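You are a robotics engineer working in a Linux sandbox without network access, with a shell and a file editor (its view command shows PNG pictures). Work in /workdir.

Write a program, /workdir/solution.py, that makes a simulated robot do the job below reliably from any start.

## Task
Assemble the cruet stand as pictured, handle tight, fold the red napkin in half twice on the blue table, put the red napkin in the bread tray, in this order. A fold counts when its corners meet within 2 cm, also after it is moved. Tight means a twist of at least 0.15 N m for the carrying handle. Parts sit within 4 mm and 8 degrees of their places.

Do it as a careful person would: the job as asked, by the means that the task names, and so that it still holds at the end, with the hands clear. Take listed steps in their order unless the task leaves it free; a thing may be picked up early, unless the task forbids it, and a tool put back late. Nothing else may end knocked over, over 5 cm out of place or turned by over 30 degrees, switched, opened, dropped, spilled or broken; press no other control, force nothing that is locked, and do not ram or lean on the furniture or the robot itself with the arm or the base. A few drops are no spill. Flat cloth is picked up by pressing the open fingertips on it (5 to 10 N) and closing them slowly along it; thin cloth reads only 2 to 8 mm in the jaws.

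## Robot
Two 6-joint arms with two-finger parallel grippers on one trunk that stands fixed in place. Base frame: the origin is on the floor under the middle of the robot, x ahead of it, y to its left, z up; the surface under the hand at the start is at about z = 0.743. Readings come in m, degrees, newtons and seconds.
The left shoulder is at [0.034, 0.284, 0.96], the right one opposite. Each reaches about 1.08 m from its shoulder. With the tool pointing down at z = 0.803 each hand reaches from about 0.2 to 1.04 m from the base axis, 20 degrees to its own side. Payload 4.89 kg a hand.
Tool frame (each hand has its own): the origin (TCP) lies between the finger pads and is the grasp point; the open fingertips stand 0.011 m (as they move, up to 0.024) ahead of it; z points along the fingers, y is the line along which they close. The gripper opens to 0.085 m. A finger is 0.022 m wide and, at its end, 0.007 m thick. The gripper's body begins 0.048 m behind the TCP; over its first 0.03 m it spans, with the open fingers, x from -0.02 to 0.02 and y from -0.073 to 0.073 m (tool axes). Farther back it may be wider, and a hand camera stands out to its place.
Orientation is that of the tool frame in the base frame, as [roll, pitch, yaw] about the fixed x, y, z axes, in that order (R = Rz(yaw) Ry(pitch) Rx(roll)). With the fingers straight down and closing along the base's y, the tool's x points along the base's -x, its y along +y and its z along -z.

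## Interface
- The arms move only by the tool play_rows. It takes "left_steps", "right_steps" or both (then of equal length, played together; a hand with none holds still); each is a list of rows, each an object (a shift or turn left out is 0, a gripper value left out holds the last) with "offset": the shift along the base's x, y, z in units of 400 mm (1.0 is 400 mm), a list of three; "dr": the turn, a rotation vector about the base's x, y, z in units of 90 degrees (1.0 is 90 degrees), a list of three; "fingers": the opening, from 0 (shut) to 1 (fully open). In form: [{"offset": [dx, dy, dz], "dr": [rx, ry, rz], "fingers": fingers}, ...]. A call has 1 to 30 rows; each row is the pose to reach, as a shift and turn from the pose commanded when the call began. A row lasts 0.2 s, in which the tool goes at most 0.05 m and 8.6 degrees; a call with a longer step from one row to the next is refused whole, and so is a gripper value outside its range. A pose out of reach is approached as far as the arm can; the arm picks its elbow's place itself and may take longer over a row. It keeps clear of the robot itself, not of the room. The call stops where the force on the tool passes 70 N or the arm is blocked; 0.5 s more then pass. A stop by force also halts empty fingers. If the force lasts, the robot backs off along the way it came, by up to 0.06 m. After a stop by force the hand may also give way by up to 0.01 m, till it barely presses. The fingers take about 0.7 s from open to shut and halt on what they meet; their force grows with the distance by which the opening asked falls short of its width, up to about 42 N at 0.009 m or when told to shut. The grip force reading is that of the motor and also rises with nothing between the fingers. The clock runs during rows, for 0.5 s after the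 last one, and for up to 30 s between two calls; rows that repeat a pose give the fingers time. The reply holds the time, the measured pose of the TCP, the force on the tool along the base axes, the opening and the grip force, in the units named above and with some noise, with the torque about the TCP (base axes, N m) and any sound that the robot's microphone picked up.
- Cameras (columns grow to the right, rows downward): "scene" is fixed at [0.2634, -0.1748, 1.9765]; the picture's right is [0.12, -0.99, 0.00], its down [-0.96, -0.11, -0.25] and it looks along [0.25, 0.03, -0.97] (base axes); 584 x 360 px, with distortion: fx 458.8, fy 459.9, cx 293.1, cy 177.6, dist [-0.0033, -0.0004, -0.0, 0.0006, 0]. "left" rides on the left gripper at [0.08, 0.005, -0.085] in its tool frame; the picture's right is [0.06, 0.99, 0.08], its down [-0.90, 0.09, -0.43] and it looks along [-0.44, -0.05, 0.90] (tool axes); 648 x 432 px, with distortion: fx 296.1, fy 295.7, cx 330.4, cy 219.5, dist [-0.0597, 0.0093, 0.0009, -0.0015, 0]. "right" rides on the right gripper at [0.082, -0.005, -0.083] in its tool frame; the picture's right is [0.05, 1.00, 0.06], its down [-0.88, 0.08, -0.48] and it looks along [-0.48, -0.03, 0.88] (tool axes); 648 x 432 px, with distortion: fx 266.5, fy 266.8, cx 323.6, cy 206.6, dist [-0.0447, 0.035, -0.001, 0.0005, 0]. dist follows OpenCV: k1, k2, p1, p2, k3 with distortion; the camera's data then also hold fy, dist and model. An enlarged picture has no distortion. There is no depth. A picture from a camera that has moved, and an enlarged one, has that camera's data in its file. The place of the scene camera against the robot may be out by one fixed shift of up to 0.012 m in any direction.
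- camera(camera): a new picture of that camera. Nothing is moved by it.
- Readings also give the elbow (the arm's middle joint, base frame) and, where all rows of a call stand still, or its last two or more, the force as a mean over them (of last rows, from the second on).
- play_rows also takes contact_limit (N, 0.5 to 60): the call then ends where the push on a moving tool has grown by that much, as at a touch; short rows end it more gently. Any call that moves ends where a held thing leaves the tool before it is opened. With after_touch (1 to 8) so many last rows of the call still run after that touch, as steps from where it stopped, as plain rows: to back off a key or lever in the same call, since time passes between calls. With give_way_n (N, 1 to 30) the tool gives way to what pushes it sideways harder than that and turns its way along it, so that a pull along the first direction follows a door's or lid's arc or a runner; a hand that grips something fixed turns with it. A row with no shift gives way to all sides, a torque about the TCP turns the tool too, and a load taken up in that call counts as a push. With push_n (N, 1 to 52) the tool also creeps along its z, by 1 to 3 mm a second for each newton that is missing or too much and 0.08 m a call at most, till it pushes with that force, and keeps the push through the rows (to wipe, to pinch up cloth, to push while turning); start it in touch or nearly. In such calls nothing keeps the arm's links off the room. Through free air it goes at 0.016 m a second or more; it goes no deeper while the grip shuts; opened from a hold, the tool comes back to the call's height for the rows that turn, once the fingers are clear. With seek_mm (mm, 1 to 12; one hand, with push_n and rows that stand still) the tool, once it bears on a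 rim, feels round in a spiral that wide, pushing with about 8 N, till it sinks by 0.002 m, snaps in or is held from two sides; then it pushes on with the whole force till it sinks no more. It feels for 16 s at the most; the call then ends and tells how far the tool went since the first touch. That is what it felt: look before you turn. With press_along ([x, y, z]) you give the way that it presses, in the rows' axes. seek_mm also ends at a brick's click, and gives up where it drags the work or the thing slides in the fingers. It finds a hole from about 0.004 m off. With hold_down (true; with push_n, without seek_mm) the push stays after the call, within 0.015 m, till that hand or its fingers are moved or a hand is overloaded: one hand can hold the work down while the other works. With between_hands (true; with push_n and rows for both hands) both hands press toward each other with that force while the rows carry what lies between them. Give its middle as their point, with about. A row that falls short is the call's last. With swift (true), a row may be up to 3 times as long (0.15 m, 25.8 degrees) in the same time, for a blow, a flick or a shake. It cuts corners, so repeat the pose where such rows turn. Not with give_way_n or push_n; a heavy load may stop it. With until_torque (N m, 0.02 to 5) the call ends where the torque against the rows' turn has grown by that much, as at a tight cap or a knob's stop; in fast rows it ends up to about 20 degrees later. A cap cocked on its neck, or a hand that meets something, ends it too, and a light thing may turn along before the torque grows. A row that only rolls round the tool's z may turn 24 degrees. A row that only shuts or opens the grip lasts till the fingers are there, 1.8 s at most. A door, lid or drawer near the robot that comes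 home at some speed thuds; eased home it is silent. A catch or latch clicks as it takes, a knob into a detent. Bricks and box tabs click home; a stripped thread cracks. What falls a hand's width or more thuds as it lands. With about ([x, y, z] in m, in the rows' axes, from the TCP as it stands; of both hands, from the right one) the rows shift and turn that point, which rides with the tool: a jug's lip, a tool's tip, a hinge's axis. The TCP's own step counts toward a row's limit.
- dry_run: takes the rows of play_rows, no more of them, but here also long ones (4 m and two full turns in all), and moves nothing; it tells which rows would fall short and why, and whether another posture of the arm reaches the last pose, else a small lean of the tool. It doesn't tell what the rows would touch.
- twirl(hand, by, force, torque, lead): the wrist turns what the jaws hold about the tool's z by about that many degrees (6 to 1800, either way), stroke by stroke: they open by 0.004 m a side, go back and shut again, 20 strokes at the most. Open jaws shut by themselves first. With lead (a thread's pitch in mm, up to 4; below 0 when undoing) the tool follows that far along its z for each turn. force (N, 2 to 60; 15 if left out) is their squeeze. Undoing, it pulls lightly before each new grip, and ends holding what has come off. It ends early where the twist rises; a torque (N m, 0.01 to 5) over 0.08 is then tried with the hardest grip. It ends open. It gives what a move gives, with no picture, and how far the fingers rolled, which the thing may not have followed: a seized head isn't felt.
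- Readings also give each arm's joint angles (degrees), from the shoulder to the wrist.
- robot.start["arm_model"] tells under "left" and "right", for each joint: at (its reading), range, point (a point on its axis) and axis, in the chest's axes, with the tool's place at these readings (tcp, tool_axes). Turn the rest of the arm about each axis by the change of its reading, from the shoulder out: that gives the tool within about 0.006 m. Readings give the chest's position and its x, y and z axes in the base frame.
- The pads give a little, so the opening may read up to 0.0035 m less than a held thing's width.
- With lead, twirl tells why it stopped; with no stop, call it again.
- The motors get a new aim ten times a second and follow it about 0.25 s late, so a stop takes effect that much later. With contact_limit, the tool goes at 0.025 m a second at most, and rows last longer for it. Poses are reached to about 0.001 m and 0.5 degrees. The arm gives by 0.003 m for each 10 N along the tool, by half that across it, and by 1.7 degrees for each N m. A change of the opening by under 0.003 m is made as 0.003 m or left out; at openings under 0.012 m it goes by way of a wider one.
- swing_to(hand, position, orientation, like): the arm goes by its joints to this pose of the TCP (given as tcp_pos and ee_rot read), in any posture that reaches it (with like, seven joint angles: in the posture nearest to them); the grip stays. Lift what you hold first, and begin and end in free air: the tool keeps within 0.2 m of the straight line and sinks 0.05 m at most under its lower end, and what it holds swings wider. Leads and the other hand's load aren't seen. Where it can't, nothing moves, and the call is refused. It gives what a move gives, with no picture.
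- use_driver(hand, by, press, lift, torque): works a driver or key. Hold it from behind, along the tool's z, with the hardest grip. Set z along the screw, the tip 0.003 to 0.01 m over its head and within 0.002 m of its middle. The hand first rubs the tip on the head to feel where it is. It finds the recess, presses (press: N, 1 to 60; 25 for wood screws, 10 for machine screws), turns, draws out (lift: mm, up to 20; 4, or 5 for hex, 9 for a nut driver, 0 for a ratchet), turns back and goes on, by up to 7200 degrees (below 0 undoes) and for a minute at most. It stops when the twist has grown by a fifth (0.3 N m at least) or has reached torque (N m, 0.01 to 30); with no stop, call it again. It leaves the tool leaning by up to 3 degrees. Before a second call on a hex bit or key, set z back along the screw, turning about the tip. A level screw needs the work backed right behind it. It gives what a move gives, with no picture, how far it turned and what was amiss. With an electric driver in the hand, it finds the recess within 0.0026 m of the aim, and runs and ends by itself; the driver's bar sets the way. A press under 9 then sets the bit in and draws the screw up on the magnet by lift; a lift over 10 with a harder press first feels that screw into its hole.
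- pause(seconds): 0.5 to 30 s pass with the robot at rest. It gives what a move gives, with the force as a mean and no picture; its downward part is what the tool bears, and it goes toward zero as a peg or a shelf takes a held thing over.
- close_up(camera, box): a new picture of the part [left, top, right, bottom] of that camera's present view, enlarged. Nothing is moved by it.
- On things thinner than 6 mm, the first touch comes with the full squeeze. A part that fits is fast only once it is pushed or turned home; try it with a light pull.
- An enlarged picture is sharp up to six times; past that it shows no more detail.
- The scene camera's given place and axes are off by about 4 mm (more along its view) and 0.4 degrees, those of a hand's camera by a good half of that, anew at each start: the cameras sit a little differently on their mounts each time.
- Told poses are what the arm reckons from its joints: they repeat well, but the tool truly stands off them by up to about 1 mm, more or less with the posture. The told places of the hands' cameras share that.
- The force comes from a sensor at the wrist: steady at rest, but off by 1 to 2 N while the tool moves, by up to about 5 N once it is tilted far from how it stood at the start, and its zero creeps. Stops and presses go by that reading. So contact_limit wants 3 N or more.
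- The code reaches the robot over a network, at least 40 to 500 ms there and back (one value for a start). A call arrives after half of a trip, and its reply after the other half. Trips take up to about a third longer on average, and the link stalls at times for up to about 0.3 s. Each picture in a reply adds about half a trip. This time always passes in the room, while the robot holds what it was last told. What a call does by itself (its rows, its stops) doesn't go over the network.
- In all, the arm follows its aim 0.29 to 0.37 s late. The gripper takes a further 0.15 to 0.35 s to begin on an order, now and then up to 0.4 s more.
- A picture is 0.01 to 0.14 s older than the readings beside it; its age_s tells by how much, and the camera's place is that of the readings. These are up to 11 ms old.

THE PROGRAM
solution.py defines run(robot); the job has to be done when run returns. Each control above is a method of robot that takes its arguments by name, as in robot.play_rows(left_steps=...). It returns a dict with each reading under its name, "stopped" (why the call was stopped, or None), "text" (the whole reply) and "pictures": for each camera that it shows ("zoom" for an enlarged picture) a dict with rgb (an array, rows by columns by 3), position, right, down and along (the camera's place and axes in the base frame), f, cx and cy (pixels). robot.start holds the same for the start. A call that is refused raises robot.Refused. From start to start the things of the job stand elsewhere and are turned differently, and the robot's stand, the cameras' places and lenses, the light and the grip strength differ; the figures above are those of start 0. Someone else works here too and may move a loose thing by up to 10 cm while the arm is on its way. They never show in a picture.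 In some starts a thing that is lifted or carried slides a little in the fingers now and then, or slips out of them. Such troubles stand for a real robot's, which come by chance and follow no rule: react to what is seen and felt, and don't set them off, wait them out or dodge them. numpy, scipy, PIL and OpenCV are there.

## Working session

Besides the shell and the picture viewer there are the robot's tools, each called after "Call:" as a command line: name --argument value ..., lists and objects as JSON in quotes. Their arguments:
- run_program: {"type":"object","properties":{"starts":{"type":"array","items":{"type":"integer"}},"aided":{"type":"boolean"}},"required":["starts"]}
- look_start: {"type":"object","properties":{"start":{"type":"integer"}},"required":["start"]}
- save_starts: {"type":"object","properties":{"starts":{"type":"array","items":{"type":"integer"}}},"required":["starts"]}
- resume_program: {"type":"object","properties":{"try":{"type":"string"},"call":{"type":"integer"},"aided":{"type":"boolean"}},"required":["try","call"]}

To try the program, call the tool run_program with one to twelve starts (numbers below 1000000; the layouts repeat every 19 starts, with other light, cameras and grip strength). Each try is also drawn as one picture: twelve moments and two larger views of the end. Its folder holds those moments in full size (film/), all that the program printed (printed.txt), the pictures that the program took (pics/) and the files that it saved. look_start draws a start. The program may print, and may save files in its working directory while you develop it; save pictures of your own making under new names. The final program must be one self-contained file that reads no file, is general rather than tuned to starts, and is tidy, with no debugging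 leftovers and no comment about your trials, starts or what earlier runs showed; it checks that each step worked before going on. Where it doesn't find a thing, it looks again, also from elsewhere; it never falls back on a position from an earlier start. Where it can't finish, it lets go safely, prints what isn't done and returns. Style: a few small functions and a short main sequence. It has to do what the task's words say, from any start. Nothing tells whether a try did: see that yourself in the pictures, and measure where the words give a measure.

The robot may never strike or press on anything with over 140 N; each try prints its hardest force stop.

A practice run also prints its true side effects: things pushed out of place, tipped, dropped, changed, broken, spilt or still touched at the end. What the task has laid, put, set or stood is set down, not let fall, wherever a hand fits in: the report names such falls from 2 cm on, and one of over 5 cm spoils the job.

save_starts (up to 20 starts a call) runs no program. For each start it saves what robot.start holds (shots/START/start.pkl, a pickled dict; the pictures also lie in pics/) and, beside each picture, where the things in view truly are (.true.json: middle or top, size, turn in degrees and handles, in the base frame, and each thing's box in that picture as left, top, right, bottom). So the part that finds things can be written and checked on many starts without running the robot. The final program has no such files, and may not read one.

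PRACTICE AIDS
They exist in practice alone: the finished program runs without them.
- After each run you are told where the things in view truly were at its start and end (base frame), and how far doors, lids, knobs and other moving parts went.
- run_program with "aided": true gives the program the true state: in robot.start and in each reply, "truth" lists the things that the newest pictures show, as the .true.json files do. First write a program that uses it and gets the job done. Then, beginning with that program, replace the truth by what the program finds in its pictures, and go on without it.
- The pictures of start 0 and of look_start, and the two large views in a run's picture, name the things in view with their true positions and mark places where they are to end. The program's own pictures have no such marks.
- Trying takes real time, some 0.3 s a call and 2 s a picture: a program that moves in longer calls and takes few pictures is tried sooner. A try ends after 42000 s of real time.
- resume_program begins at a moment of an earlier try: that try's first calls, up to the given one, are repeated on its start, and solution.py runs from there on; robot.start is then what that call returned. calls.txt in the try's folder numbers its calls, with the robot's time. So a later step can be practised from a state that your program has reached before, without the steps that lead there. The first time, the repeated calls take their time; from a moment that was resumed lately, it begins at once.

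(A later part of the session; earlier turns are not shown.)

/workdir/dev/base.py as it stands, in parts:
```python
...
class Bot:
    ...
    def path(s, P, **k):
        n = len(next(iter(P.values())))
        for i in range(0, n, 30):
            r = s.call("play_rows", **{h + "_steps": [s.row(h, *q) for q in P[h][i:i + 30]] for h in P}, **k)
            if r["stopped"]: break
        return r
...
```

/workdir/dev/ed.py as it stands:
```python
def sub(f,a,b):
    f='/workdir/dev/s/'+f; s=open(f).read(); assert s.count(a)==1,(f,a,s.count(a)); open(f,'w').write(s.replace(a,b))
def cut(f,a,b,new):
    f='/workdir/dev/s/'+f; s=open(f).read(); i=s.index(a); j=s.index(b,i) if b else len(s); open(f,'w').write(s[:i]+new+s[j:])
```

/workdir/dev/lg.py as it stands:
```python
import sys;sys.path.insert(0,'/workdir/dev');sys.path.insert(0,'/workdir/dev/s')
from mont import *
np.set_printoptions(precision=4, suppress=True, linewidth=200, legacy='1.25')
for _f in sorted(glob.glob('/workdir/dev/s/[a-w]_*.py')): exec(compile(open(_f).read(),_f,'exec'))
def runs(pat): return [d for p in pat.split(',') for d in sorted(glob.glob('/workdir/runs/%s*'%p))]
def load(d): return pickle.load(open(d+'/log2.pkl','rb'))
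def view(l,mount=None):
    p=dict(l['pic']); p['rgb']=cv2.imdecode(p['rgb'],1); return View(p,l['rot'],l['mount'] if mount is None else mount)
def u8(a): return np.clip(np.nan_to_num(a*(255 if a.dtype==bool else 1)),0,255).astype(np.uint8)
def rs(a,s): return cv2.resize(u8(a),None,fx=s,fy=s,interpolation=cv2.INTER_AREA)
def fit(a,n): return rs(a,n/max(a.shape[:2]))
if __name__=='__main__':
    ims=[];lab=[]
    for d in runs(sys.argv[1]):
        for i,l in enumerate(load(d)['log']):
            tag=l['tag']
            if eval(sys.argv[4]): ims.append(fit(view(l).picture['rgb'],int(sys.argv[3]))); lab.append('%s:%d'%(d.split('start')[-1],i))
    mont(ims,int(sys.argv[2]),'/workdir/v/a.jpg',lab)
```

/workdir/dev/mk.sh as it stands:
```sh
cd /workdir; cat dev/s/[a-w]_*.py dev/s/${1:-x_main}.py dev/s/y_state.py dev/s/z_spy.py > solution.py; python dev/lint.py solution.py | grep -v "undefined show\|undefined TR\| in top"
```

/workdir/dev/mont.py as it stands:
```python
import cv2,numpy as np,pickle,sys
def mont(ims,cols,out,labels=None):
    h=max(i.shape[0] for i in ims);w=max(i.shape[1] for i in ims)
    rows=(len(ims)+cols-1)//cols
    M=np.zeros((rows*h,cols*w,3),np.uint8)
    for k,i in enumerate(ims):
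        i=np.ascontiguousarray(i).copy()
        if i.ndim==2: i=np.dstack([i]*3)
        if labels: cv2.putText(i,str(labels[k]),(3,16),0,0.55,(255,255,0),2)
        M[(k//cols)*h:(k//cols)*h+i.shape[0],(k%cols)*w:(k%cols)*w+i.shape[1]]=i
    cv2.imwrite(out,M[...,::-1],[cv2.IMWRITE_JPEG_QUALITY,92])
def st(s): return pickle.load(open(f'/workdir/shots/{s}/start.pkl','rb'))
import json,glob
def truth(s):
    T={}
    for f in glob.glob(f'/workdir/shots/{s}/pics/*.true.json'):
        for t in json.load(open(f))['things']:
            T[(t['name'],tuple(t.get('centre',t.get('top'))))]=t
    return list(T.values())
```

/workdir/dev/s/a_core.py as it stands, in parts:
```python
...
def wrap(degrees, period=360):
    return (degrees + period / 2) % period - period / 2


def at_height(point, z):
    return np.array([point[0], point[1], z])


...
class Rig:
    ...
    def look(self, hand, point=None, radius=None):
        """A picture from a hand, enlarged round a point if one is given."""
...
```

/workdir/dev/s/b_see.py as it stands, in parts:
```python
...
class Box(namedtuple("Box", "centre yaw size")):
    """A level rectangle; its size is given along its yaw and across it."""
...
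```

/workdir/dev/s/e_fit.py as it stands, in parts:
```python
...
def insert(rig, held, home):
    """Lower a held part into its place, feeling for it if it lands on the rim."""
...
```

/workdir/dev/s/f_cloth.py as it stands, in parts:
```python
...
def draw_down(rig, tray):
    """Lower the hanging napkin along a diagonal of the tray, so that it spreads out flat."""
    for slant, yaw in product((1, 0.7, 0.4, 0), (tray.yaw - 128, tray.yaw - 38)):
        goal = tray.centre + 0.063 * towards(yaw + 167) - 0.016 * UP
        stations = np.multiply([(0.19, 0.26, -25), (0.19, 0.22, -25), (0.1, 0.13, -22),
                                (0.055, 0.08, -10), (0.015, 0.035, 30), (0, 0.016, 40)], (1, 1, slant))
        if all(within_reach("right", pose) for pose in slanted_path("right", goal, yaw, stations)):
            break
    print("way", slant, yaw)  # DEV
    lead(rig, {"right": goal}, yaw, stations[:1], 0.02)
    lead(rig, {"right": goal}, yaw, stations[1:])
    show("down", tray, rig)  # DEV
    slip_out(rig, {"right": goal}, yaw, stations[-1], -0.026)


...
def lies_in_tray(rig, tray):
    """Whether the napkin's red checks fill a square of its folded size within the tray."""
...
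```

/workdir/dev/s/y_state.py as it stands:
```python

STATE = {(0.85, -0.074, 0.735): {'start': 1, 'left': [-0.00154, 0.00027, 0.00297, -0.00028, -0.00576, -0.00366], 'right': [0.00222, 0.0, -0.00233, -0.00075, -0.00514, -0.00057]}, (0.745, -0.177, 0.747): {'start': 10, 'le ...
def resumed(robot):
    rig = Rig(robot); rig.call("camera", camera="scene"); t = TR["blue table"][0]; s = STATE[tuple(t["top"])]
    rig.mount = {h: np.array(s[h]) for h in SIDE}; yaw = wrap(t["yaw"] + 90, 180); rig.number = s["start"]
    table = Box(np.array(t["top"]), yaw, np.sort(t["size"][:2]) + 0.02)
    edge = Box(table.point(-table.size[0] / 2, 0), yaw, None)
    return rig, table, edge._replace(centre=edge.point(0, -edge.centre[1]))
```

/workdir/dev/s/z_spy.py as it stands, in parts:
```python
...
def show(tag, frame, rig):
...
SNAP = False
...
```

```bash
cd /workdir && cat runs/047_start10/out.txt && python dev/lg.py 047 4 470 "tag.startswith('snap')"
```

```text
[3] -127.02116949233265 39.837792884398475
[3] start [[27,1,35],[25,5,31],[28,-1,32],[18,-7,21]] max 18 tip [0,0,0]
[7] at (0, 0, 0.022) [[37,11,26],[34,14,23],[40,-3,28],[26,-13,19]] max 29 tip [0,0,-1]
[10] at (0.009, 0.004, 0.022) [[37,14,23],[35,18,20],[43,3,29],[35,-9,23]] max 27 tip [8,1,4]
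[13] at (0.018, 0.008, 0.022) [[40,13,19],[38,17,16],[46,3,25],[41,-7,20]] max 25 tip [18,0,7]
[16] at (0.026, 0.011, 0.022) [[42,14,17],[40,17,14],[48,3,23],[43,-8,17]] max 25 tip [26,0,11]
[19] at (0.028, 0.025, 0.022) [[39,14,21],[36,18,18],[44,4,29],[36,-7,23]] max 25 tip [28,0,25]
[22] at (0.03, 0.04, 0.022) [[48,12,-9],[46,15,-9],[59,0,-13],[56,-8,-13]] max 26 tip [29,0,40]
[25] at (0.034, 0.07, 0.022) [[48,12,-8],[46,15,-9],[59,0,-13],[56,-8,-13]] max 26 tip [34,0,69]
[27] RESULT [[48,12,-8],[46,15,-9],[59,0,-13],[56,-8,-13]] max 26
```

View /workdir/v/a.jpg

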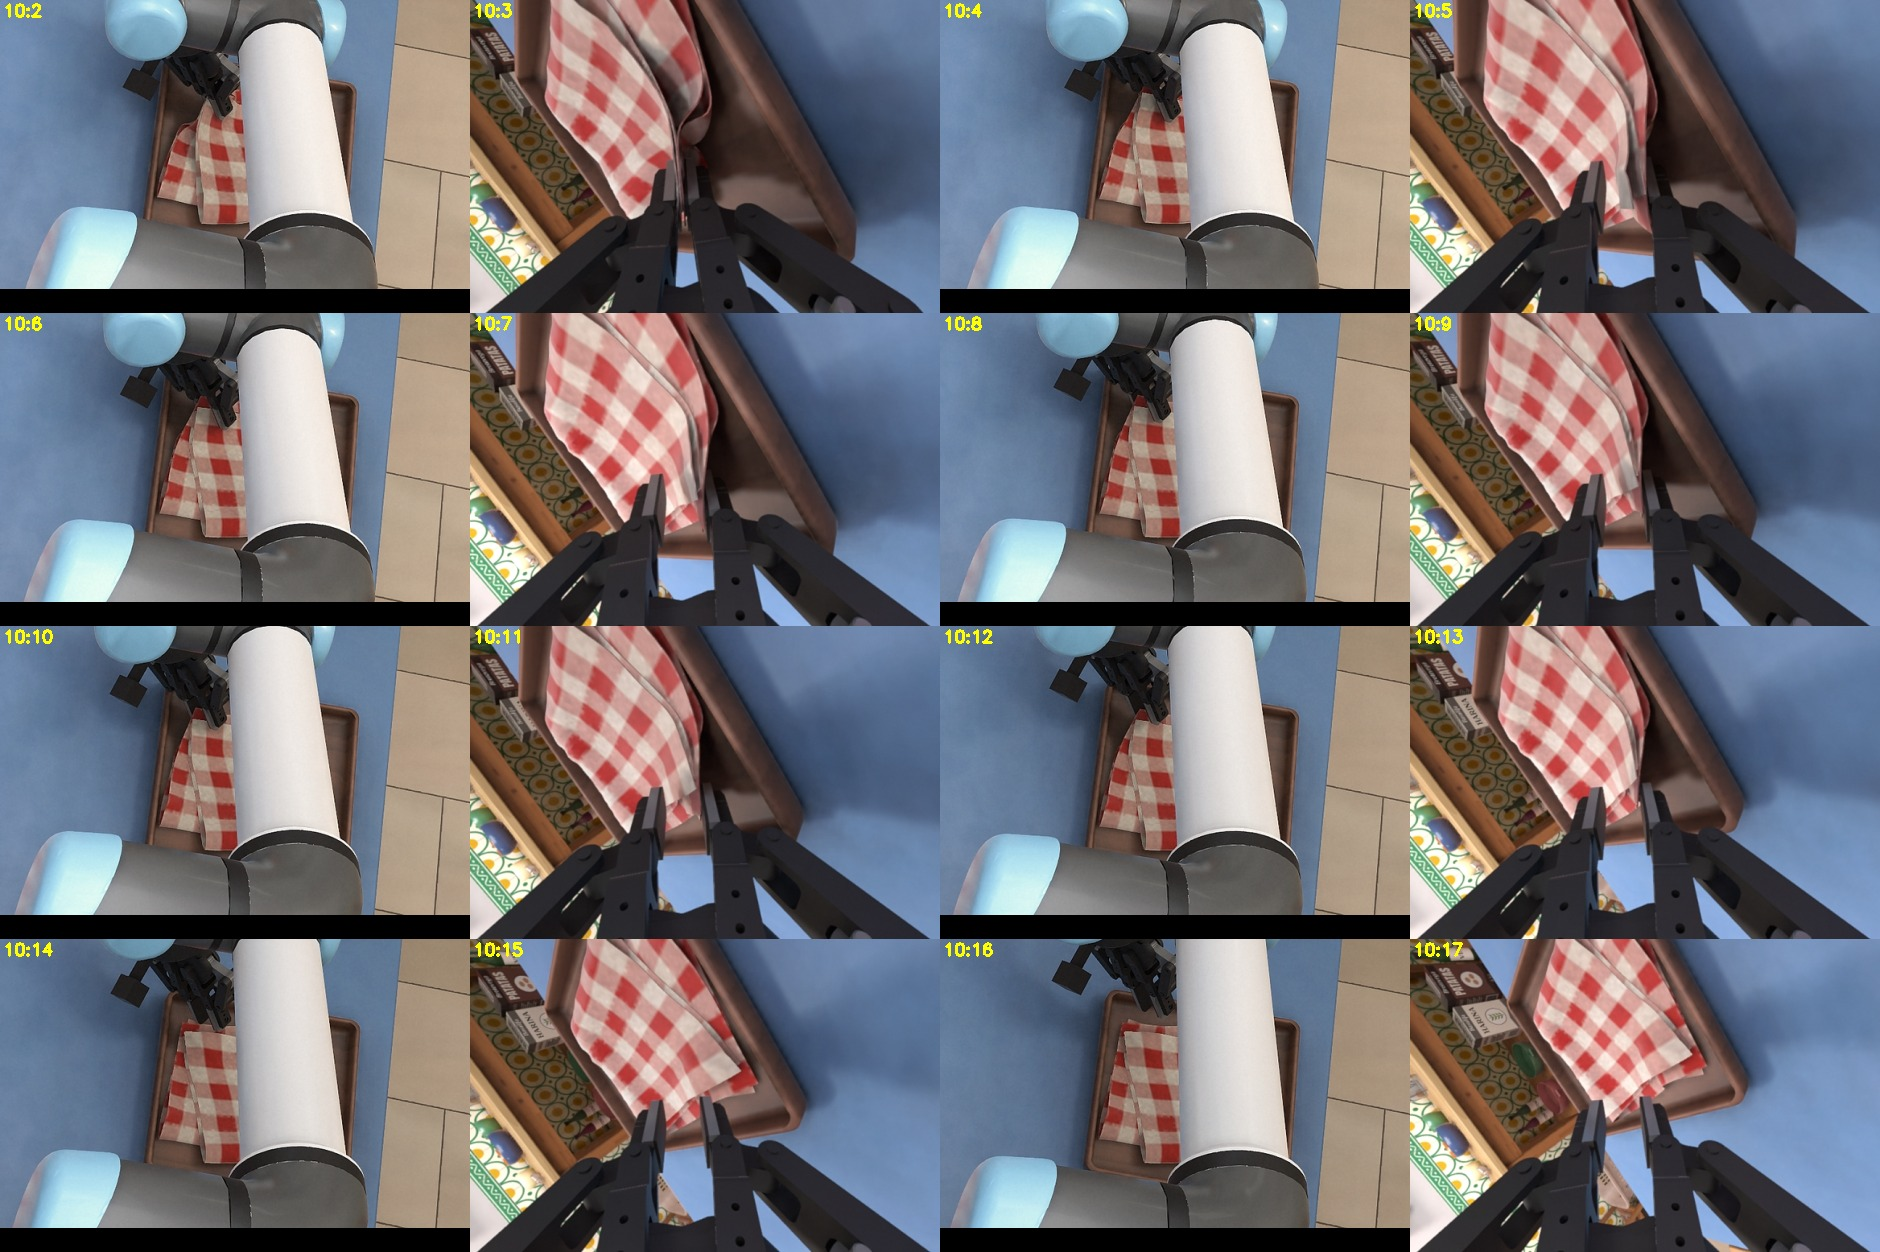

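```bash
cd /workdir && cat > dev/s/x_lay.py <<'EOF'


def run(robot):
    global SNAP
    rig, table, edge = resumed(robot); SNAP = True
    t = TR["bread tray inside"][0]
    tray = Box(at_height(t["top"], edge.centre[2] + 0.02), wrap(t["yaw"], 90), np.array([0.225, 0.225]))
    draw_down(rig, tray); lies_in_tray(rig, tray)
EOF
python - <<'EOF'
import sys; sys.path.insert(0,'dev')
from ed import *
sub('f_cloth.py','''[(0.19, 0.26, -25), (0.19, 0.22, -25), (0.1, 0.13, -22),
                                (0.055, 0.08, -10), (0.015, 0.035, 30), (0, 0.016, 40)]''','''[(0.25, 0.26, -25), (0.25, 0.22, -25), (0.16, 0.13, -22),
                                (0.11, 0.08, -10), (0.06, 0.04, 35), (0, 0.016, 40)]''')
sub('f_cloth.py','''show("down", tray, rig)  # DEV''','''show("down", tray, rig); rig.look("right")  # DEV''')
EOF
sh dev/mk.sh x_lay
```

```text
unused: ['find_table', 'assemble', 'front_edge', 'fold_once', 'fold_again', 'turn_to_edge', 'lay_in_tray'] lines 1263
```

Call:
resume_program --try "046_start10" --call 83 --aided true

```text
start 10: the program ran to its end; ended at 207 s after 14 calls; force stops 0; side effects: none; picture: runs/048_start10/film.png
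truly, at the start (base frame, m): cruet stand middle [0.787, 0.09, 0.765], turned -83.0 degrees; oil cruet middle [0.813, 0.236, 0.792], turned -108.0 degrees; vinegar cruet middle [0.586, 0.244, 0.792], turned -155.0 degrees; salt pot middle [0.575, 0.057, 0.772], turned -123.0 degrees; paprika pot middle [0.668, 0.27, 0.772], turned 120.0 degrees; cork stopper middle [0.699, 0.197, 0.758], turned 141.0 degrees; cork stopper middle [0.606, 0.289, 0.758], turned -169.0 degrees; carrying handle middle [0.855, 0.285, 0.808], turned -105.0 degrees; red napkin middle [0.64, -0.206, 0.748], its own corners [[0.492, -0.022, 0.748], [0.459, -0.343, 0.748], [0.78, -0.383, 0.748], [0.813, -0.062, 0.748]], 100% lying open; blue table top [0.745, -0.177, 0.747], turned -95.0 degrees; bread tray inside top [0.689, -0.528, 0.752], turned -93.0 degrees; tumbler middle [0.635, 0.494, 0.793], turned -5.0 degrees; red tape gun middle [0.756, 0.45, 0.776], turned 57.0 degrees
truly, at the end (base frame, m): cruet stand middle [0.787, 0.09, 0.765], turned -83.0 degrees; oil cruet middle [0.813, 0.236, 0.792], turned -108.0 degrees; vinegar cruet middle [0.586, 0.244, 0.792], turned -155.0 degrees; salt pot middle [0.575, 0.057, 0.772], turned -123.0 degrees; paprika pot middle [0.668, 0.27, 0.772], turned 120.0 degrees; cork stopper middle [0.699, 0.197, 0.758], turned 141.0 degrees; cork stopper middle [0.606, 0.289, 0.758], turned -169.0 degrees; carrying handle middle [0.855, 0.285, 0.808], turned -105.0 degrees; red napkin middle [0.689, -0.526, 0.757], its own corners [[0.768, -0.453, 0.755], [0.763, -0.453, 0.755], [0.77, -0.453, 0.753], [0.772, -0.464, 0.753]], 28% lying open; blue table top [0.745, -0.177, 0.747], turned -95.0 degrees; bread tray inside top [0.689, -0.528, 0.752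], turned -93.0 degrees; bread tray middle [0.689, -0.528, 0.76], turned -93.0 degrees; tumbler middle [0.635, 0.494, 0.793], turned -5.0 degrees; red tape gun middle [0.756, 0.45, 0.776], turned 57.0 degrees
RESULT tray [[75,79,-12],[70,79,-12],[77,79,-14],[80,68,-14]] max 14
```

```bash
cd /workdir && cat runs/048_start10/out.txt && python dev/lg.py 048 4 450 "i>=2"
```

```text
[3] way 1 -131.0
[6] down [[63,62,35],[59,64,31],[65,62,33],[64,50,22]] max 18 tip [49,39,1]
[13] checks 0.0040999999999999995 -0.030000000000000027 (0.15780410170555115, 0.13429038226604462)
[13] RESULT tray [[75,79,-12],[70,79,-12],[77,79,-14],[80,68,-14]] max 14
```

View /workdir/v/a.jpg

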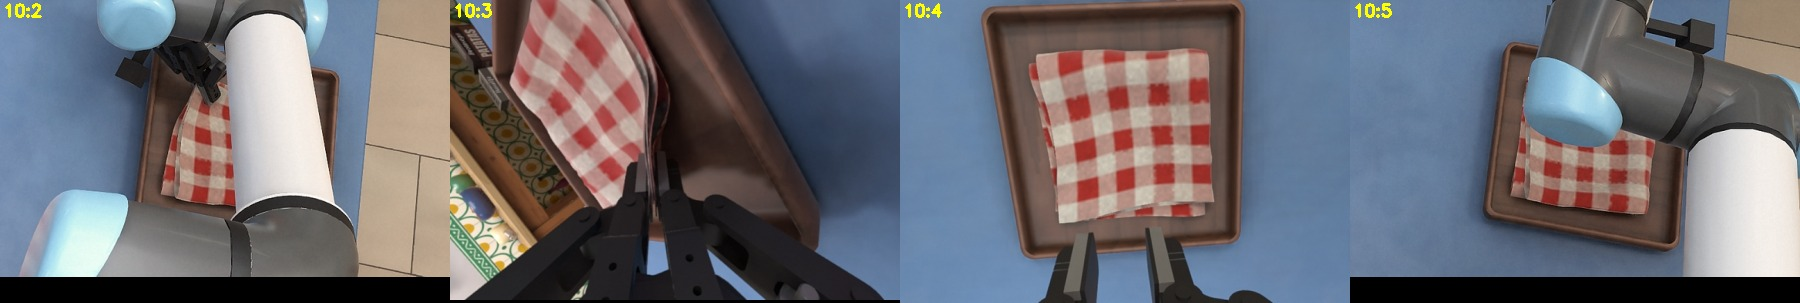

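```bash
cd /workdir && sh dev/mk.sh x_main
```

```text
unused: ['resumed'] lines 1276
```

Call:
run_program --starts '[59,60,61,119,63,64,65,68]' --aided true

```text
start 59: the program ran to its end; ended at 582 s after 313 calls; force stops 0; side effects: none; picture: runs/049_start59/film.png
truly, at the start (base frame, m): cruet stand middle [0.687, 0.37, 0.769], turned -83.0 degrees; oil cruet middle [0.705, 0.52, 0.798], turned 128.0 degrees; vinegar cruet middle [0.489, 0.51, 0.798], turned 34.0 degrees; salt pot middle [0.565, 0.426, 0.776], turned -132.0 degrees; paprika pot middle [0.548, 0.283, 0.776], turned 109.0 degrees; cork stopper middle [0.488, 0.265, 0.761], turned 48.0 degrees; cork stopper middle [0.562, 0.523, 0.761], turned 104.0 degrees; carrying handle middle [0.631, 0.531, 0.814], turned -127.0 degrees; red napkin middle [0.599, 0.043, 0.75], its own corners [[0.414, 0.189, 0.75], [0.454, -0.131, 0.75], [0.775, -0.097, 0.75], [0.735, 0.223, 0.75]], 100% lying open; blue table top [0.686, 0.08, 0.749], turned -87.0 degrees; bread tray inside top [0.628, -0.26, 0.754], turned -73.0 degrees; bread tray middle [0.628, -0.26, 0.762], turned -73.0 degrees
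truly, at the end (base frame, m): cruet stand middle [0.687, 0.37, 0.769], turned -82.0 degrees; oil cruet middle [0.714, 0.42, 0.81], turned 128.0 degrees; vinegar cruet middle [0.726, 0.331, 0.81], turned 33.0 degrees; salt pot middle [0.644, 0.41, 0.789], turned -141.0 degrees; paprika pot middle [0.656, 0.321, 0.789], turned 110.0 degrees; cork stopper middle [0.726, 0.331, 0.86], turned 48.0 degrees; cork stopper middle [0.714, 0.42, 0.86], turned 104.0 degrees; carrying handle middle [0.687, 0.37, 0.841], turned -33.0 degrees; red napkin middle [0.628, -0.256, 0.759], its own corners [[0.677, -0.167, 0.759], [0.676, -0.166, 0.758], [0.683, -0.165, 0.755], [0.69, -0.17, 0.755]], 27% lying open; blue table top [0.686, 0.08, 0.749], turned -87.0 degrees; bread tray inside top [0.628, -0.26, 0.754], turned -73.0 degrees; bread tray middle [0.628, -0.26, 0.762], turned -73.0 degrees; red tape gun middle [0.525, 0.778, 0.778], turned -19.0 degrees
Trying again: the salt pot is not in the fingers
RESULT f2 [[297,-54,4],[300,-53,3],[300,-61,2],[294,-57,1]] max 8
RESULT tray [[73,74,-10],[72,76,-11],[79,75,-14],[85,68,-14]] max 15

start 60: the program ran to its end; ended at 597 s after 285 calls; force stops 0; side effects: none; picture: runs/049_start60/film.png
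truly, at the start (base frame, m): cruet stand middle [0.766, 0.242, 0.765], turned -93.0 degrees; oil cruet middle [0.637, 0.208, 0.795], turned -175.0 degrees; vinegar cruet middle [0.552, 0.315, 0.795], turned -93.0 degrees; salt pot middle [0.508, 0.183, 0.773], turned -155.0 degrees; paprika pot middle [0.619, 0.441, 0.773], turned -171.0 degrees; cork stopper middle [0.474, 0.315, 0.758], turned 163.0 degrees; cork stopper middle [0.543, 0.399, 0.758], turned 164.0 degrees; carrying handle middle [0.72, 0.397, 0.811], turned -141.0 degrees; red napkin middle [0.681, -0.067, 0.747], its own corners [[0.509, 0.095, 0.747], [0.521, -0.228, 0.747], [0.844, -0.222, 0.747], [0.832, 0.101, 0.747]], 100% lying open; blue table top [0.76, -0.032, 0.746], turned -89.0 degrees; bread tray inside top [0.745, -0.386, 0.751], turned -66.0 degrees; craft bottle middle [0.514, 0.587, 0.802], turned 176.0 degrees; red tape gun middle [0.602, 0.654, 0.775], turned -26.0 degrees; tumbler middle [0.768, 0.667, 0.792], turned -23.0 degrees; brown carton right wall middle [0.643, 0.835, 0.751], turned to 2.0 degrees (shut 90.0, open 0.0); brown carton right bottom flap middle [0.558, 0.838, 0.751], turned to -0.0 degrees (shut 90.0, open 0.0)
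truly, at the end (base frame, m): cruet stand middle [0.767, 0.243, 0.765], turned -91.0 degrees; oil cruet middle [0.8, 0.288, 0.807], turned -175.0 degrees; vinegar cruet middle [0.799, 0.197, 0.807], turned -93.0 degrees; salt pot middle [0.73, 0.288, 0.785], turned -155.0 degrees; paprika pot middle [0.728, 0.199, 0.785], turned -171.0 degrees; cork stopper middle [0.8, 0.288, 0.856], turned 162.0 degrees; cork stopper middle [0.799, 0.197, 0.856], turned 164.0 degrees; carrying handle middle [0.767, 0.243, 0.837], turned 68.0 degrees; red napkin middle [0.742, -0.383, 0.755], its own corners [[0.785, -0.283, 0.755], [0.781, -0.285, 0.754], [0.784, -0.286, 0.752], [0.79, -0.294, 0.752]], 27% lying open; blue table top [0.76, -0.032, 0.746], turned -89.0 degrees; bread tray inside top [0.745, -0.386, 0.751], turned -66.0 degrees; craft bottle middle [0.514, 0.587, 0.802], turned 176.0 degrees; red tape gun middle [0.602, 0.654, 0.775], turned -26.0 degrees; bread tray middle [0.745, -0.386, 0.758], turned -66.0 degrees
truly, parts that move: brown carton right wall turns from 90 (shut) to 0 (open) degrees: 2 at the start, 2 to 2 on the way, 2 at the end; brown carton right bottom flap turns from 90 (shut) to 0 (open) degrees: -0 at the start, -0 to -0 on the way, -0 at the end
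RESULT f2 [[297,-113,3],[300,-109,3],[301,-115,2],[296,-112,1]] max 7
RESULT tray [[79,78,-11],[74,77,-12],[77,75,-14],[79,65,-14]] max 13

start 61: the program ran to its end; ended at 635 s after 284 calls; force stops 0; side effects: none; picture: runs/049_start61/film.png
truly, at the start (base frame, m): cruet stand middle [0.763, 0.178, 0.757], turned -92.0 degrees; oil cruet middle [0.577, 0.238, 0.787], turned -179.0 degrees; vinegar cruet middle [0.549, 0.326, 0.787], turned 145.0 degrees; salt pot middle [0.645, 0.308, 0.765], turned -119.0 degrees; paprika pot middle [0.551, 0.104, 0.765], turned -127.0 degrees; cork stopper middle [0.656, 0.172, 0.749], turned -52.0 degrees; cork stopper middle [0.622, 0.103, 0.749], turned 15.0 degrees; carrying handle middle [0.834, 0.334, 0.804], turned -87.0 degrees; red napkin middle [0.659, -0.136, 0.737], its own corners [[0.499, 0.037, 0.737], [0.488, -0.285, 0.737], [0.811, -0.302, 0.737], [0.821, 0.021, 0.737]], 100% lying open; blue table top [0.747, -0.099, 0.737], turned -93.0 degrees; bread tray inside top [0.629, -0.435, 0.742], turned -106.0 degrees; red tape gun middle [0.704, 0.512, 0.766], turned 23.0 degrees; tumbler middle [0.587, 0.599, 0.783], turned 125.0 degrees; bread tray middle [0.629, -0.435, 0.749], turned -106.0 degrees; cruet leaflet middle [0.963, 0.17, 0.872], turned -93.0 degrees
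truly, at the end (base frame, m): cruet stand middle [0.764, 0.179, 0.757], turned -91.0 degrees; oil cruet middle [0.799, 0.224, 0.8], turned -179.0 degrees; vinegar cruet middle [0.798, 0.131, 0.8], turned 145.0 degrees; salt pot middle [0.725, 0.225, 0.777], turned -118.0 degrees; paprika pot middle [0.723, 0.133, 0.777], turned -126.0 degrees; cork stopper middle [0.798, 0.131, 0.851], turned -52.0 degrees; carrying handle middle [0.764, 0.179, 0.832], turned 131.0 degrees; red napkin middle [0.627, -0.433, 0.745], its own corners [[0.721, -0.378, 0.744], [0.717, -0.382, 0.744], [0.72, -0.384, 0.743], [0.721, -0.395, 0.743]], 27% lying open; blue table top [0.747, -0.099, 0.737], turned -93.0 degrees; bread tray inside top [0.629, -0.435, 0.742], turned -106.0 degrees; bread tray middle [0.629, -0.435, 0.749], turned -106.0 degrees; red tape gun middle [0.704, 0.512, 0.766], turned 23.0 degrees
truly, parts that move: brown carton back top flap turns from 90 (shut) to 0 (open) degrees: 0 at the start, 0 to 0 on the way, 0 at the end; brown carton right top flap turns from 90 (shut) to 0 (open) degrees: -0 at the start, -0 to -0 on the way, -0 at the end
RESULT f2 [[303,-158,3],[302,-155,2],[305,-161,1],[298,-160,0]] max 7
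RESULT tray [[74,80,-13],[71,75,-13],[75,74,-14],[79,64,-14]] max 17

start 119: the program ran to its end; ended at 535 s after 285 calls; force stops 0; side effects: none; picture: runs/049_start119/film.png
truly, at the start (base frame, m): cruet stand middle [0.75, 0.206, 0.767], turned -96.0 degrees; oil cruet middle [0.78, 0.426, 0.794], turned -137.0 degrees; vinegar cruet middle [0.63, 0.343, 0.794], turned 48.0 degrees; salt pot middle [0.553, 0.254, 0.774], turned -87.0 degrees; paprika pot middle [0.619, 0.266, 0.774], turned 90.0 degrees; cork stopper middle [0.628, 0.167, 0.76], turned 133.0 degrees; cork stopper middle [0.554, 0.152, 0.76], turned 64.0 degrees; carrying handle middle [0.73, 0.336, 0.808], turned -51.0 degrees; red napkin middle [0.632, -0.091, 0.75], its own corners [[0.447, 0.056, 0.75], [0.486, -0.265, 0.75], [0.808, -0.232, 0.75], [0.768, 0.089, 0.75]], 100% lying open; blue table top [0.746, -0.065, 0.749], turned -89.0 degrees; bread tray inside top [0.589, -0.397, 0.754], turned -87.0 degrees; bread tray middle [0.589, -0.397, 0.762], turned -87.0 degrees; cruet leaflet middle [0.943, 0.2, 0.881], turned -87.0 degrees; red tape gun middle [0.617, 0.566, 0.778], turned 42.0 degrees
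truly, at the end (base frame, m): cruet stand middle [0.751, 0.206, 0.767], turned -93.0 degrees; oil cruet middle [0.782, 0.245, 0.805], turned -137.0 degrees; vinegar cruet middle [0.778, 0.163, 0.805], turned 48.0 degrees; salt pot middle [0.718, 0.248, 0.785], turned -87.0 degrees; paprika pot middle [0.714, 0.167, 0.785], turned 91.0 degrees; cork stopper middle [0.778, 0.163, 0.849], turned 133.0 degrees; cork stopper middle [0.782, 0.245, 0.849], turned 64.0 degrees; carrying handle middle [0.751, 0.206, 0.832], turned -3.0 degrees; red napkin middle [0.581, -0.406, 0.758], its own corners [[0.653, -0.338, 0.758], [0.653, -0.337, 0.757], [0.654, -0.322, 0.755], [0.657, -0.333, 0.755]], 27% lying open; blue table top [0.746, -0.065, 0.749], turned -89.0 degrees; bread tray inside top [0.589, -0.397, 0.754], turned -87.0 degrees; bread tray middle [0.589, -0.397, 0.762], turned -87.0 degrees; red tape gun middle [0.617, 0.566, 0.778], turned 42.0 degrees
truly, parts that move: brown carton right top flap turns from 90 (shut) to 0 (open) degrees: -0 at the start, -0 to -0 on the way, -0 at the end; brown carton back top flap turns from 90 (shut) to 0 (open) degrees: 0 at the start, 0 to 0 on the way, 0 at the end
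RESULT f2 [[283,-140,4],[283,-140,3],[302,-148,2],[296,-144,1]] max 21
RESULT tray [[68,55,-11],[68,56,-12],[70,71,-14],[72,59,-14]] max 16

start 63: the program ran to its end; ended at 615 s after 288 calls; force stops 0; side effects: none; picture: runs/049_start63/film.png
truly, at the start (base frame, m): cruet stand middle [0.8, 0.176, 0.758], turned -91.0 degrees; oil cruet middle [0.647, 0.33, 0.789], turned 44.0 degrees; vinegar cruet middle [0.603, 0.192, 0.789], turned 32.0 degrees; salt pot middle [0.828, 0.354, 0.766], turned -141.0 degrees; paprika pot middle [0.677, 0.079, 0.766], turned 166.0 degrees; cork stopper middle [0.743, 0.303, 0.75], turned 90.0 degrees; cork stopper middle [0.615, 0.259, 0.75], turned 99.0 degrees; carrying handle middle [0.684, 0.194, 0.806], turned -70.0 degrees; red napkin middle [0.723, -0.11, 0.738], its own corners [[0.56, 0.061, 0.738], [0.554, -0.262, 0.738], [0.877, -0.274, 0.738], [0.882, 0.049, 0.738]], 100% lying open; blue table top [0.807, -0.11, 0.738], turned -90.0 degrees; bread tray inside top [0.686, -0.439, 0.743], turned -91.0 degrees; red tape gun middle [0.66, 0.563, 0.767], turned 8.0 degrees; bread tray middle [0.686, -0.439, 0.751], turned -91.0 degrees
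truly, at the end (base frame, m): cruet stand middle [0.801, 0.177, 0.758], turned -93.0 degrees; oil cruet middle [0.837, 0.222, 0.802], turned 44.0 degrees; vinegar cruet middle [0.834, 0.128, 0.802], turned 33.0 degrees; salt pot middle [0.764, 0.227, 0.779], turned -142.0 degrees; paprika pot middle [0.759, 0.133, 0.779], turned 167.0 degrees; cork stopper middle [0.834, 0.128, 0.853], turned 90.0 degrees; cork stopper middle [0.837, 0.222, 0.853], turned 99.0 degrees; carrying handle middle [0.801, 0.177, 0.834], turned -66.0 degrees; red napkin middle [0.684, -0.435, 0.747], its own corners [[0.762, -0.361, 0.746], [0.759, -0.36, 0.745], [0.764, -0.361, 0.743], [0.765, -0.372, 0.743]], 27% lying open; blue table top [0.807, -0.11, 0.738], turned -90.0 degrees; bread tray inside top [0.686, -0.439, 0.743], turned -91.0 degrees; bread tray middle [0.686, -0.439, 0.751], turned -91.0 degrees; red tape gun middle [0.66, 0.563, 0.767], turned 8.0 degrees
truly, parts that move: brown carton back bottom flap turns from 90 (shut) to 0 (open) degrees: 0 at the start, 0 to 0 on the way, 0 at the end; brown carton right wall turns from 90 (shut) to 0 (open) degrees: 2 at the start, 2 to 2 on the way, 2 at the end; brown carton right bottom flap turns from 90 (shut) to 0 (open) degrees: -0 at the start, -0 to -0 on the way, -0 at the end
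RESULT f2 [[297,-178,4],[300,-175,3],[300,-181,2],[293,-178,1]] max 8
RESULT tray [[75,79,-11],[72,80,-12],[77,79,-14],[79,68,-14]] max 14

start 64: the program ran to its end; ended at 688 s after 278 calls; force stops 0; side effects: none; picture: runs/049_start64/film.png
truly, at the start (base frame, m): cruet stand middle [0.879, 0.213, 0.77], turned -95.0 degrees; oil cruet middle [0.639, 0.426, 0.802], turned 56.0 degrees; vinegar cruet middle [0.648, 0.195, 0.802], turned -62.0 degrees; salt pot middle [0.686, 0.3, 0.779], turned 144.0 degrees; paprika pot middle [0.71, 0.382, 0.779], turned 122.0 degrees; cork stopper middle [0.809, 0.386, 0.762], turned -115.0 degrees; cork stopper middle [0.77, 0.244, 0.762], turned 107.0 degrees; carrying handle middle [0.859, 0.344, 0.819], turned -97.0 degrees; red napkin middle [0.798, -0.083, 0.75], its own corners [[0.628, 0.081, 0.75], [0.635, -0.242, 0.75], [0.959, -0.241, 0.75], [0.951, 0.082, 0.75]], 100% lying open; blue table top [0.879, -0.045, 0.75], turned -91.0 degrees; bread tray inside top [0.845, -0.403, 0.755], turned -75.0 degrees
truly, at the end (base frame, m): cruet stand middle [0.879, 0.212, 0.77], turned -95.0 degrees; oil cruet middle [0.918, 0.256, 0.815], turned 56.0 degrees; vinegar cruet middle [0.91, 0.161, 0.815], turned -62.0 degrees; salt pot middle [0.843, 0.263, 0.792], turned 144.0 degrees; paprika pot middle [0.835, 0.167, 0.792], turned 122.0 degrees; cork stopper middle [0.91, 0.161, 0.867], turned -115.0 degrees; cork stopper middle [0.918, 0.256, 0.867], turned 108.0 degrees; carrying handle middle [0.879, 0.212, 0.847], turned 63.0 degrees; red napkin middle [0.843, -0.4, 0.758], its own corners [[0.896, -0.302, 0.757], [0.894, -0.305, 0.756], [0.898, -0.307, 0.755], [0.903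, -0.319, 0.756]], 27% lying open; blue table top [0.879, -0.045, 0.75], turned -91.0 degrees; bread tray inside top [0.845, -0.403, 0.755], turned -75.0 degrees
truly, parts that move: brown carton right top flap turns from 90 (shut) to 0 (open) degrees: -0 at the start, -0 to -0 on the way, -0 at the end
RESULT f2 [[303,-144,3],[303,-141,2],[304,-145,1],[296,-144,0]] max 8
RESULT tray [[75,83,-13],[72,81,-14],[76,78,-15],[77,65,-14]] max 18

start 65: the program ran to its end; ended at 559 s after 281 calls; force stops 0; side effects: none; picture: runs/049_start65/film.png
truly, at the start (base frame, m): cruet stand middle [0.744, 0.331, 0.762], turned -98.0 degrees; oil cruet middle [0.513, 0.396, 0.789], turned 149.0 degrees; vinegar cruet middle [0.817, 0.512, 0.789], turned 54.0 degrees; salt pot middle [0.599, 0.421, 0.769], turned -115.0 degrees; paprika pot middle [0.484, 0.145, 0.769], turned 166.0 degrees; cork stopper middle [0.708, 0.224, 0.755], turned -158.0 degrees; cork stopper middle [0.651, 0.374, 0.755], turned -152.0 degrees; carrying handle middle [0.677, 0.483, 0.804], turned -117.0 degrees; red napkin middle [0.683, 0.025, 0.744], its own corners [[0.509, 0.185, 0.745], [0.525, -0.138, 0.745], [0.847, -0.129, 0.745], [0.832, 0.194, 0.745]], 100% lying open; blue table top [0.763, 0.064, 0.744], turned -90.0 degrees; bread tray inside top [0.662, -0.266, 0.749], turned -83.0 degrees; bread tray middle [0.662, -0.266, 0.757], turned -83.0 degrees; syrup bottle middle [0.5, 0.696, 0.81], turned -120.0 degrees; craft bottle middle [0.691, 0.698, 0.8], turned -38.0 degrees; cruet leaflet middle [0.967, 0.345, 0.874], turned -87.0 degrees
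truly, at the end (base frame, m): cruet stand middle [0.745, 0.331, 0.762], turned -96.0 degrees; oil cruet middle [0.78, 0.37, 0.8], turned 149.0 degrees; vinegar cruet middle [0.77, 0.287, 0.8], turned 54.0 degrees; salt pot middle [0.715, 0.376, 0.78], turned -115.0 degrees; paprika pot middle [0.706, 0.295, 0.78], turned 166.0 degrees; cork stopper middle [0.77, 0.287, 0.846], turned -156.0 degrees; cork stopper middle [0.78, 0.37, 0.846], turned -146.0 degrees; carrying handle middle [0.745, 0.331, 0.828], turned -53.0 degrees; red napkin middle [0.655, -0.268, 0.752], its own corners [[0.722, -0.187, 0.753], [0.725, -0.187, 0.752], [0.724, -0.189, 0.751], [0.722, -0.195, 0.75]], 26% lying open; blue table top [0.763, 0.064, 0.744], turned -90.0 degrees; bread tray inside top [0.662, -0.266, 0.749], turned -83.0 degrees; syrup bottle middle [0.5, 0.696, 0.81], turned -120.0 degrees; bread tray middle [0.662, -0.266, 0.757], turned -83.0 degrees; craft bottle middle [0.691, 0.698, 0.8], turned -38.0 degrees
RESULT f2 [[298,-53,4],[300,-55,2],[303,-59,1],[298,-50,1]] max 10
RESULT tray [[68,72,-11],[71,72,-12],[70,70,-13],[67,64,-14]] max 9

start 68: the program ran to its end; ended at 555 s after 284 calls; force stops 0; side effects: none; picture: runs/049_start68/film.png
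truly, at the start (base frame, m): cruet stand middle [0.721, 0.424, 0.764], turned -88.0 degrees; oil cruet middle [0.508, 0.482, 0.793], turned 85.0 degrees; vinegar cruet middle [0.551, 0.619, 0.793], turned 11.0 degrees; salt pot middle [0.761, 0.587, 0.772], turned -62.0 degrees; paprika pot middle [0.598, 0.398, 0.772], turned -116.0 degrees; cork stopper middle [0.604, 0.552, 0.757], turned 59.0 degrees; cork stopper middle [0.615, 0.276, 0.757], turned 59.0 degrees; carrying handle middle [0.585, 0.449, 0.809], turned -111.0 degrees; red napkin middle [0.649, 0.08, 0.746], its own corners [[0.489, 0.254, 0.746], [0.478, -0.069, 0.746], [0.8, -0.087, 0.746], [0.812, 0.236, 0.746]], 100% lying open; blue table top [0.751, 0.111, 0.745], turned -87.0 degrees; bread tray inside top [0.729, -0.218, 0.751], turned -92.0 degrees; bread tray middle [0.729, -0.218, 0.758], turned -92.0 degrees; red tape gun middle [0.601, 0.738, 0.774], turned 24.0 degrees; fig jar middle [0.464, 0.801, 0.81], turned -114.0 degrees; cruet leaflet middle [0.929, 0.41, 0.87], turned -85.0 degrees
truly, at the end (base frame, m): cruet stand middle [0.723, 0.424, 0.764], turned -90.0 degrees; oil cruet middle [0.755, 0.468, 0.805], turned 85.0 degrees; vinegar cruet middle [0.756, 0.381, 0.805], turned 11.0 degrees; salt pot middle [0.686, 0.467, 0.784], turned -63.0 degrees; paprika pot middle [0.687, 0.381, 0.784], turned -116.0 degrees; cork stopper middle [0.756, 0.381, 0.853], turned 59.0 degrees; cork stopper middle [0.755, 0.468, 0.853], turned 60.0 degrees; carrying handle middle [0.723, 0.424, 0.835], turned -127.0 degrees; red napkin middle [0.729, -0.212, 0.755], its own corners [[0.804, -0.142, 0.754], [0.805, -0.14, 0.753], [0.812, -0.142, 0.751], [0.812, -0.15, 0.751]], 27%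 lying open; blue table top [0.751, 0.111, 0.745], turned -87.0 degrees; bread tray inside top [0.729, -0.218, 0.751], turned -92.0 degrees; fig jar middle [0.464, 0.801, 0.81], turned -114.0 degrees; red tape gun middle [0.601, 0.738, 0.774], turned 24.0 degrees
RESULT f2 [[294,-33,3],[298,-32,2],[298,-39,1],[292,-35,0]] max 8
RESULT tray [[72,79,-12],[73,81,-13],[80,79,-15],[80,71,-15]] max 12
```

```bash
cd /workdir; grep -A40 "true edge" runs/049_start119/out.txt | cut -c1-230; for s in 59 60 61 63 64 65 68; do echo == $s; grep "present\|t scooped\|hung\|down\|RESULT tray\|way" runs/049_start$s/out.txt | tail -n 6 | cut -c1-200; done; grep -n -B6 -A4 "Trying" runs/049_start59/out.txt | cut -c1-200
```

```text
[229] true edge [1,-70,0] 0.07867333865985782 [[0.447, 0.056, 0.75], [0.486, -0.265, 0.75], [0.808, -0.232, 0.75], [0.768, 0.089, 0.75]]
[229] flat [[11,56,1],[45,-266,1],[367,-238,1],[332,84,1]] max 462 tip [197,-48,236]
[232] filled 0.9933644535318853 0.009831460674157303 [ 0.1964 -0.0922  0.    ] 5.078673338659858
[232] corners [array([0.4473, 0.0602, 0.7487]), array([ 0.4882, -0.2696,  0.7487])] 0.3323899249709928 7.016709298534875e-15
[232] corners [array([0.7711, 0.0933, 0.7487]), array([ 0.8112, -0.2354,  0.7487])] 0.3311806824747549 7.016709298534875e-15
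[236] lay True 0.0021 0.0021
[243] filled 0.9865286676523739 0.09133489461358314 [ 0.1472 -0.0717  0.    ] 2.0
[243] lack 0.0013600184266507158 [ 0.3074 -0.1475  0.    ]
[243] present [[-25,-151,-7],[-19,-154,-3],[303,-146,2],[296,-142,1]] max 328 tip [140,-35,155]
[243] rim [-0.      0.0096  0.    ]
[243] rim [-0.     -0.1548  0.    ]
[247] scoop [(0.0021, [0.8, 0.9, 0.5]), (0.0021, [-0.8, 1.3, 1.7])]
[247] scooped [[8,-147,16],[9,-149,15],[303,-146,2],[297,-142,1]] max 295 tip [9,-140,14]
[249] far [ 0.3087 -0.1444  0.    ]
[249] apex [[139,-147,124],[139,-149,121],[303,-146,2],[296,-142,1]] max 204 tip [139,-140,120]
[250] laid [[269,-137,18],[269,-139,15],[302,-148,2],[296,-144,1]] max 38 tip [269,-130,14]
[256] filled 1.0 0.06060606060606061 [ 0.2219 -0.0653  0.    ] 0.0
[256] square [array([ 0.3035, -0.1482,  0.    ]), array([0.3111, 0.0165, 0.    ]), array([ 0.133 , -0.1489,  0.    ]), array([0.1402, 0.0234, 0.    ])]
[257] RESULT f2 [[283,-140,4],[283,-140,3],[302,-148,2],[296,-144,1]] max 21
[260] slid [-0.2, -0.4, 5.8] [0.0005 0.0001 0.0134] None
[264] filled 0.977745348412988 0.007782101167315175 [0.0589 0.0167 0.    ] -2.0
[264] lack -0.0050234220797559445 [ 0.13   -0.0769  0.    ]
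[264] present [[-24,-47,-5],[-24,-48,-6],[-29,-66,-14],[-26,-60,-13]] max 22 tip [49,63,154]
[264] rim [0.     0.1002 0.    ]
[264] rim [-0.     -0.0687  0.    ]
[268] scoop [(0.0027, [-0.9, -1.2, 1.1])]
[268] t scooped [[-20,-31,29],[-19,-33,30],[-17,-40,35],[-16,-35,28]] max 12 tip [-5,-26,13]
[275] tray Box(centre=array([ 0.589 , -0.3969,  0.7687]), yaw=3.717031224956855, size=array([0.2292, 0.2292])) 0.8666666666666667
[275] hung [[178,-345,289],[175,-347,291],[174,-348,301],[174,-347,293]] max 13 tip [170,-357,274]
[275] way 1 -124.28296877504314
[278] down [[62,44,16],[61,46,16],[61,54,23],[62,45,15]] max 12 tip [49,39,0]
[283] checks 0.004408 -0.026000000000000023 (0.1581457406282425, 0.14254678785800934)
[283] RESULT tray [[68,55,-11],[68,56,-12],[70,71,-14],[72,59,-14]] max 16
== 59
[292] present [[-26,-48,0],[-22,-50,0],[-30,-51,-3],[-27,-45,-3]] max 9 tip [52,79,156]
[296] t scooped [[-15,-34,46],[-11,-36,44],[-17,-34,46],[-15,-27,36]] max 12 tip [-4,-10,14]
[303] hung [[253,-218,316],[252,-221,315],[253,-214,317],[252,-215,305]] max 12 tip [250,-225,276]
[303] way 1 -111.09789658722404
[306] down [[59,63,32],[58,62,30],[65,61,32],[63,54,23]] max 13 tip [49,39,0]
[311] RESULT tray [[73,74,-10],[72,76,-11],[79,75,-14],[85,68,-14]] max 15
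== 60
[264] present [[-30,-46,-7],[-26,-48,-5],[-29,-50,-13],[-27,-43,-13]] max 9 tip [43,79,158]
[268] t scooped [[-21,-30,47],[-16,-31,44],[-18,-27,41],[-14,-21,31]] max 20 tip [-4,-9,14]
[275] hung [[296,-326,319],[293,-331,316],[293,-329,312],[293,-330,301]] max 19 tip [292,-341,279]
[275] way 1 -104.42371228747392
[278] down [[66,60,34],[62,61,30],[65,57,28],[63,48,18]] max 20 tip [49,40,0]
[283] RESULT tray [[79,78,-11],[74,77,-12],[77,75,-14],[79,65,-14]] max 13
== 61
[262] present [[-24,-83,-6],[-22,-83,-6],[-27,-85,-10],[-25,-78,-10]] max 7 tip [48,47,153]
[266] t scooped [[-16,-68,46],[-14,-67,41],[-17,-65,41],[-13,-56,29]] max 21 tip [-4,-45,13]
[273] hung [[254,-384,314],[251,-385,309],[254,-381,309],[254,-381,294]] max 20 tip [247,-388,274]
[273] way 1 -143.9009298596706
[276] down [[60,64,32],[57,62,27],[61,59,27],[62,47,16]] max 23 tip [48,39,1]
[281] RESULT tray [[74,80,-13],[71,75,-13],[75,74,-14],[79,64,-14]] max 17
== 63
[266] present [[-29,-89,-3],[-24,-93,-2],[-30,-93,-6],[-27,-86,-6]] max 9 tip [52,38,157]
[270] t scooped [[-20,-77,48],[-15,-79,45],[-20,-78,46],[-16,-67,33]] max 18 tip [-5,-54,14]
[277] hung [[228,-383,319],[224,-388,318],[227,-382,319],[227,-383,302]] max 17 tip [220,-393,277]
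[277] way 1 -128.5257907180861
[280] down [[63,63,35],[59,65,32],[65,62,33],[64,50,21]] max 19 tip [48,39,1]
[285] RESULT tray [[75,79,-11],[72,80,-12],[77,79,-14],[79,68,-14]] max 14
== 64
[257] present [[-27,-66,-9],[-24,-67,-8],[-27,-68,-11],[-27,-60,-12]] max 8 tip [47,62,152]
[261] t scooped [[-18,-52,49],[-15,-52,45],[-16,-49,43],[-15,-39,32]] max 22 tip [-5,-25,14]
[268] hung [[298,-344,318],[296,-346,315],[297,-342,313],[297,-341,297]] max 21 tip [294,-351,273]
[268] way 1 -112.71730222364803
[271] down [[61,66,37],[59,64,33],[64,61,31],[63,50,20]] max 23 tip [49,40,0]
[276] RESULT tray [[75,83,-13],[72,81,-14],[76,78,-15],[77,65,-14]] max 18
== 65
[260] present [[-24,-44,-3],[-24,-46,-5],[-27,-49,-10],[-19,-44,-6]] max 9 tip [51,78,154]
[264] t scooped [[-16,-25,40],[-16,-26,40],[-15,-23,35],[-9,-19,26]] max 17 tip [-4,-7,13]
[271] hung [[231,-221,308],[230,-220,307],[229,-221,303],[227,-224,293]] max 16 tip [227,-228,275]
[271] way 1 -121.23885642993494
[274] down [[58,59,27],[61,57,26],[59,55,21],[55,51,13]] max 17 tip [48,40,0]
[279] RESULT tray [[68,72,-11],[71,72,-12],[70,70,-13],[67,64,-14]] max 9
== 68
[263] present [[-27,-26,-2],[-23,-30,-2],[-31,-31,-5],[-27,-24,-6]] max 8 tip [54,94,154]
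[267] t scooped [[-17,-13,45],[-13,-15,44],[-19,-15,46],[-16,-7,36]] max 13 tip [-5,10,14]
[274] hung [[305,-195,313],[303,-197,313],[307,-192,315],[306,-192,303]] max 12 tip [300,-200,274]
[274] way 0.7 -130.16407593364508
[277] down [[53,58,36],[52,59,35],[57,58,38],[59,51,27]] max 13 tip [49,40,1]
[282] RESULT tray [[72,79,-12],[73,81,-13],[80,79,-15],[80,71,-15]] max 12
28-[123] carry 0.17655797049250233
29-[127] short [-0.0001  0.0006 -0.0002] [-0.4, -0.2, 0.1]
30-[128] pushed [ 0.0003  0.0004 -0.0002] [-0.8, 0.6, 4.3] 
31-[135] seated vinegar cruet vinegar cruet 0.9 [ 0.001  -0.0001  0.    ]
32-[137] examine [0.5648 0.4268 0.7492] salt pot [100]
33-[137] ('salt pot', 12, 0, 0, array([0.015]), 0.015)
34:[144] Trying again: the salt pot is not in the fingers
35-[161] examine [0.7269 0.3788 0.7758] vinegar cruet [-10, 27, -10, 12, 58, 39, 46, 37]
36-[163] examine [0.5303 0.5029 0.7492] salt pot [-10, -10, 100, 15]
37-[165] examine [0.5495 0.2836 0.7492] paprika pot [-10, -10, 100, 31]
38-[167] examine [0.5613 0.5225 0.7492] cork [-10, -10, -10, 90]
```

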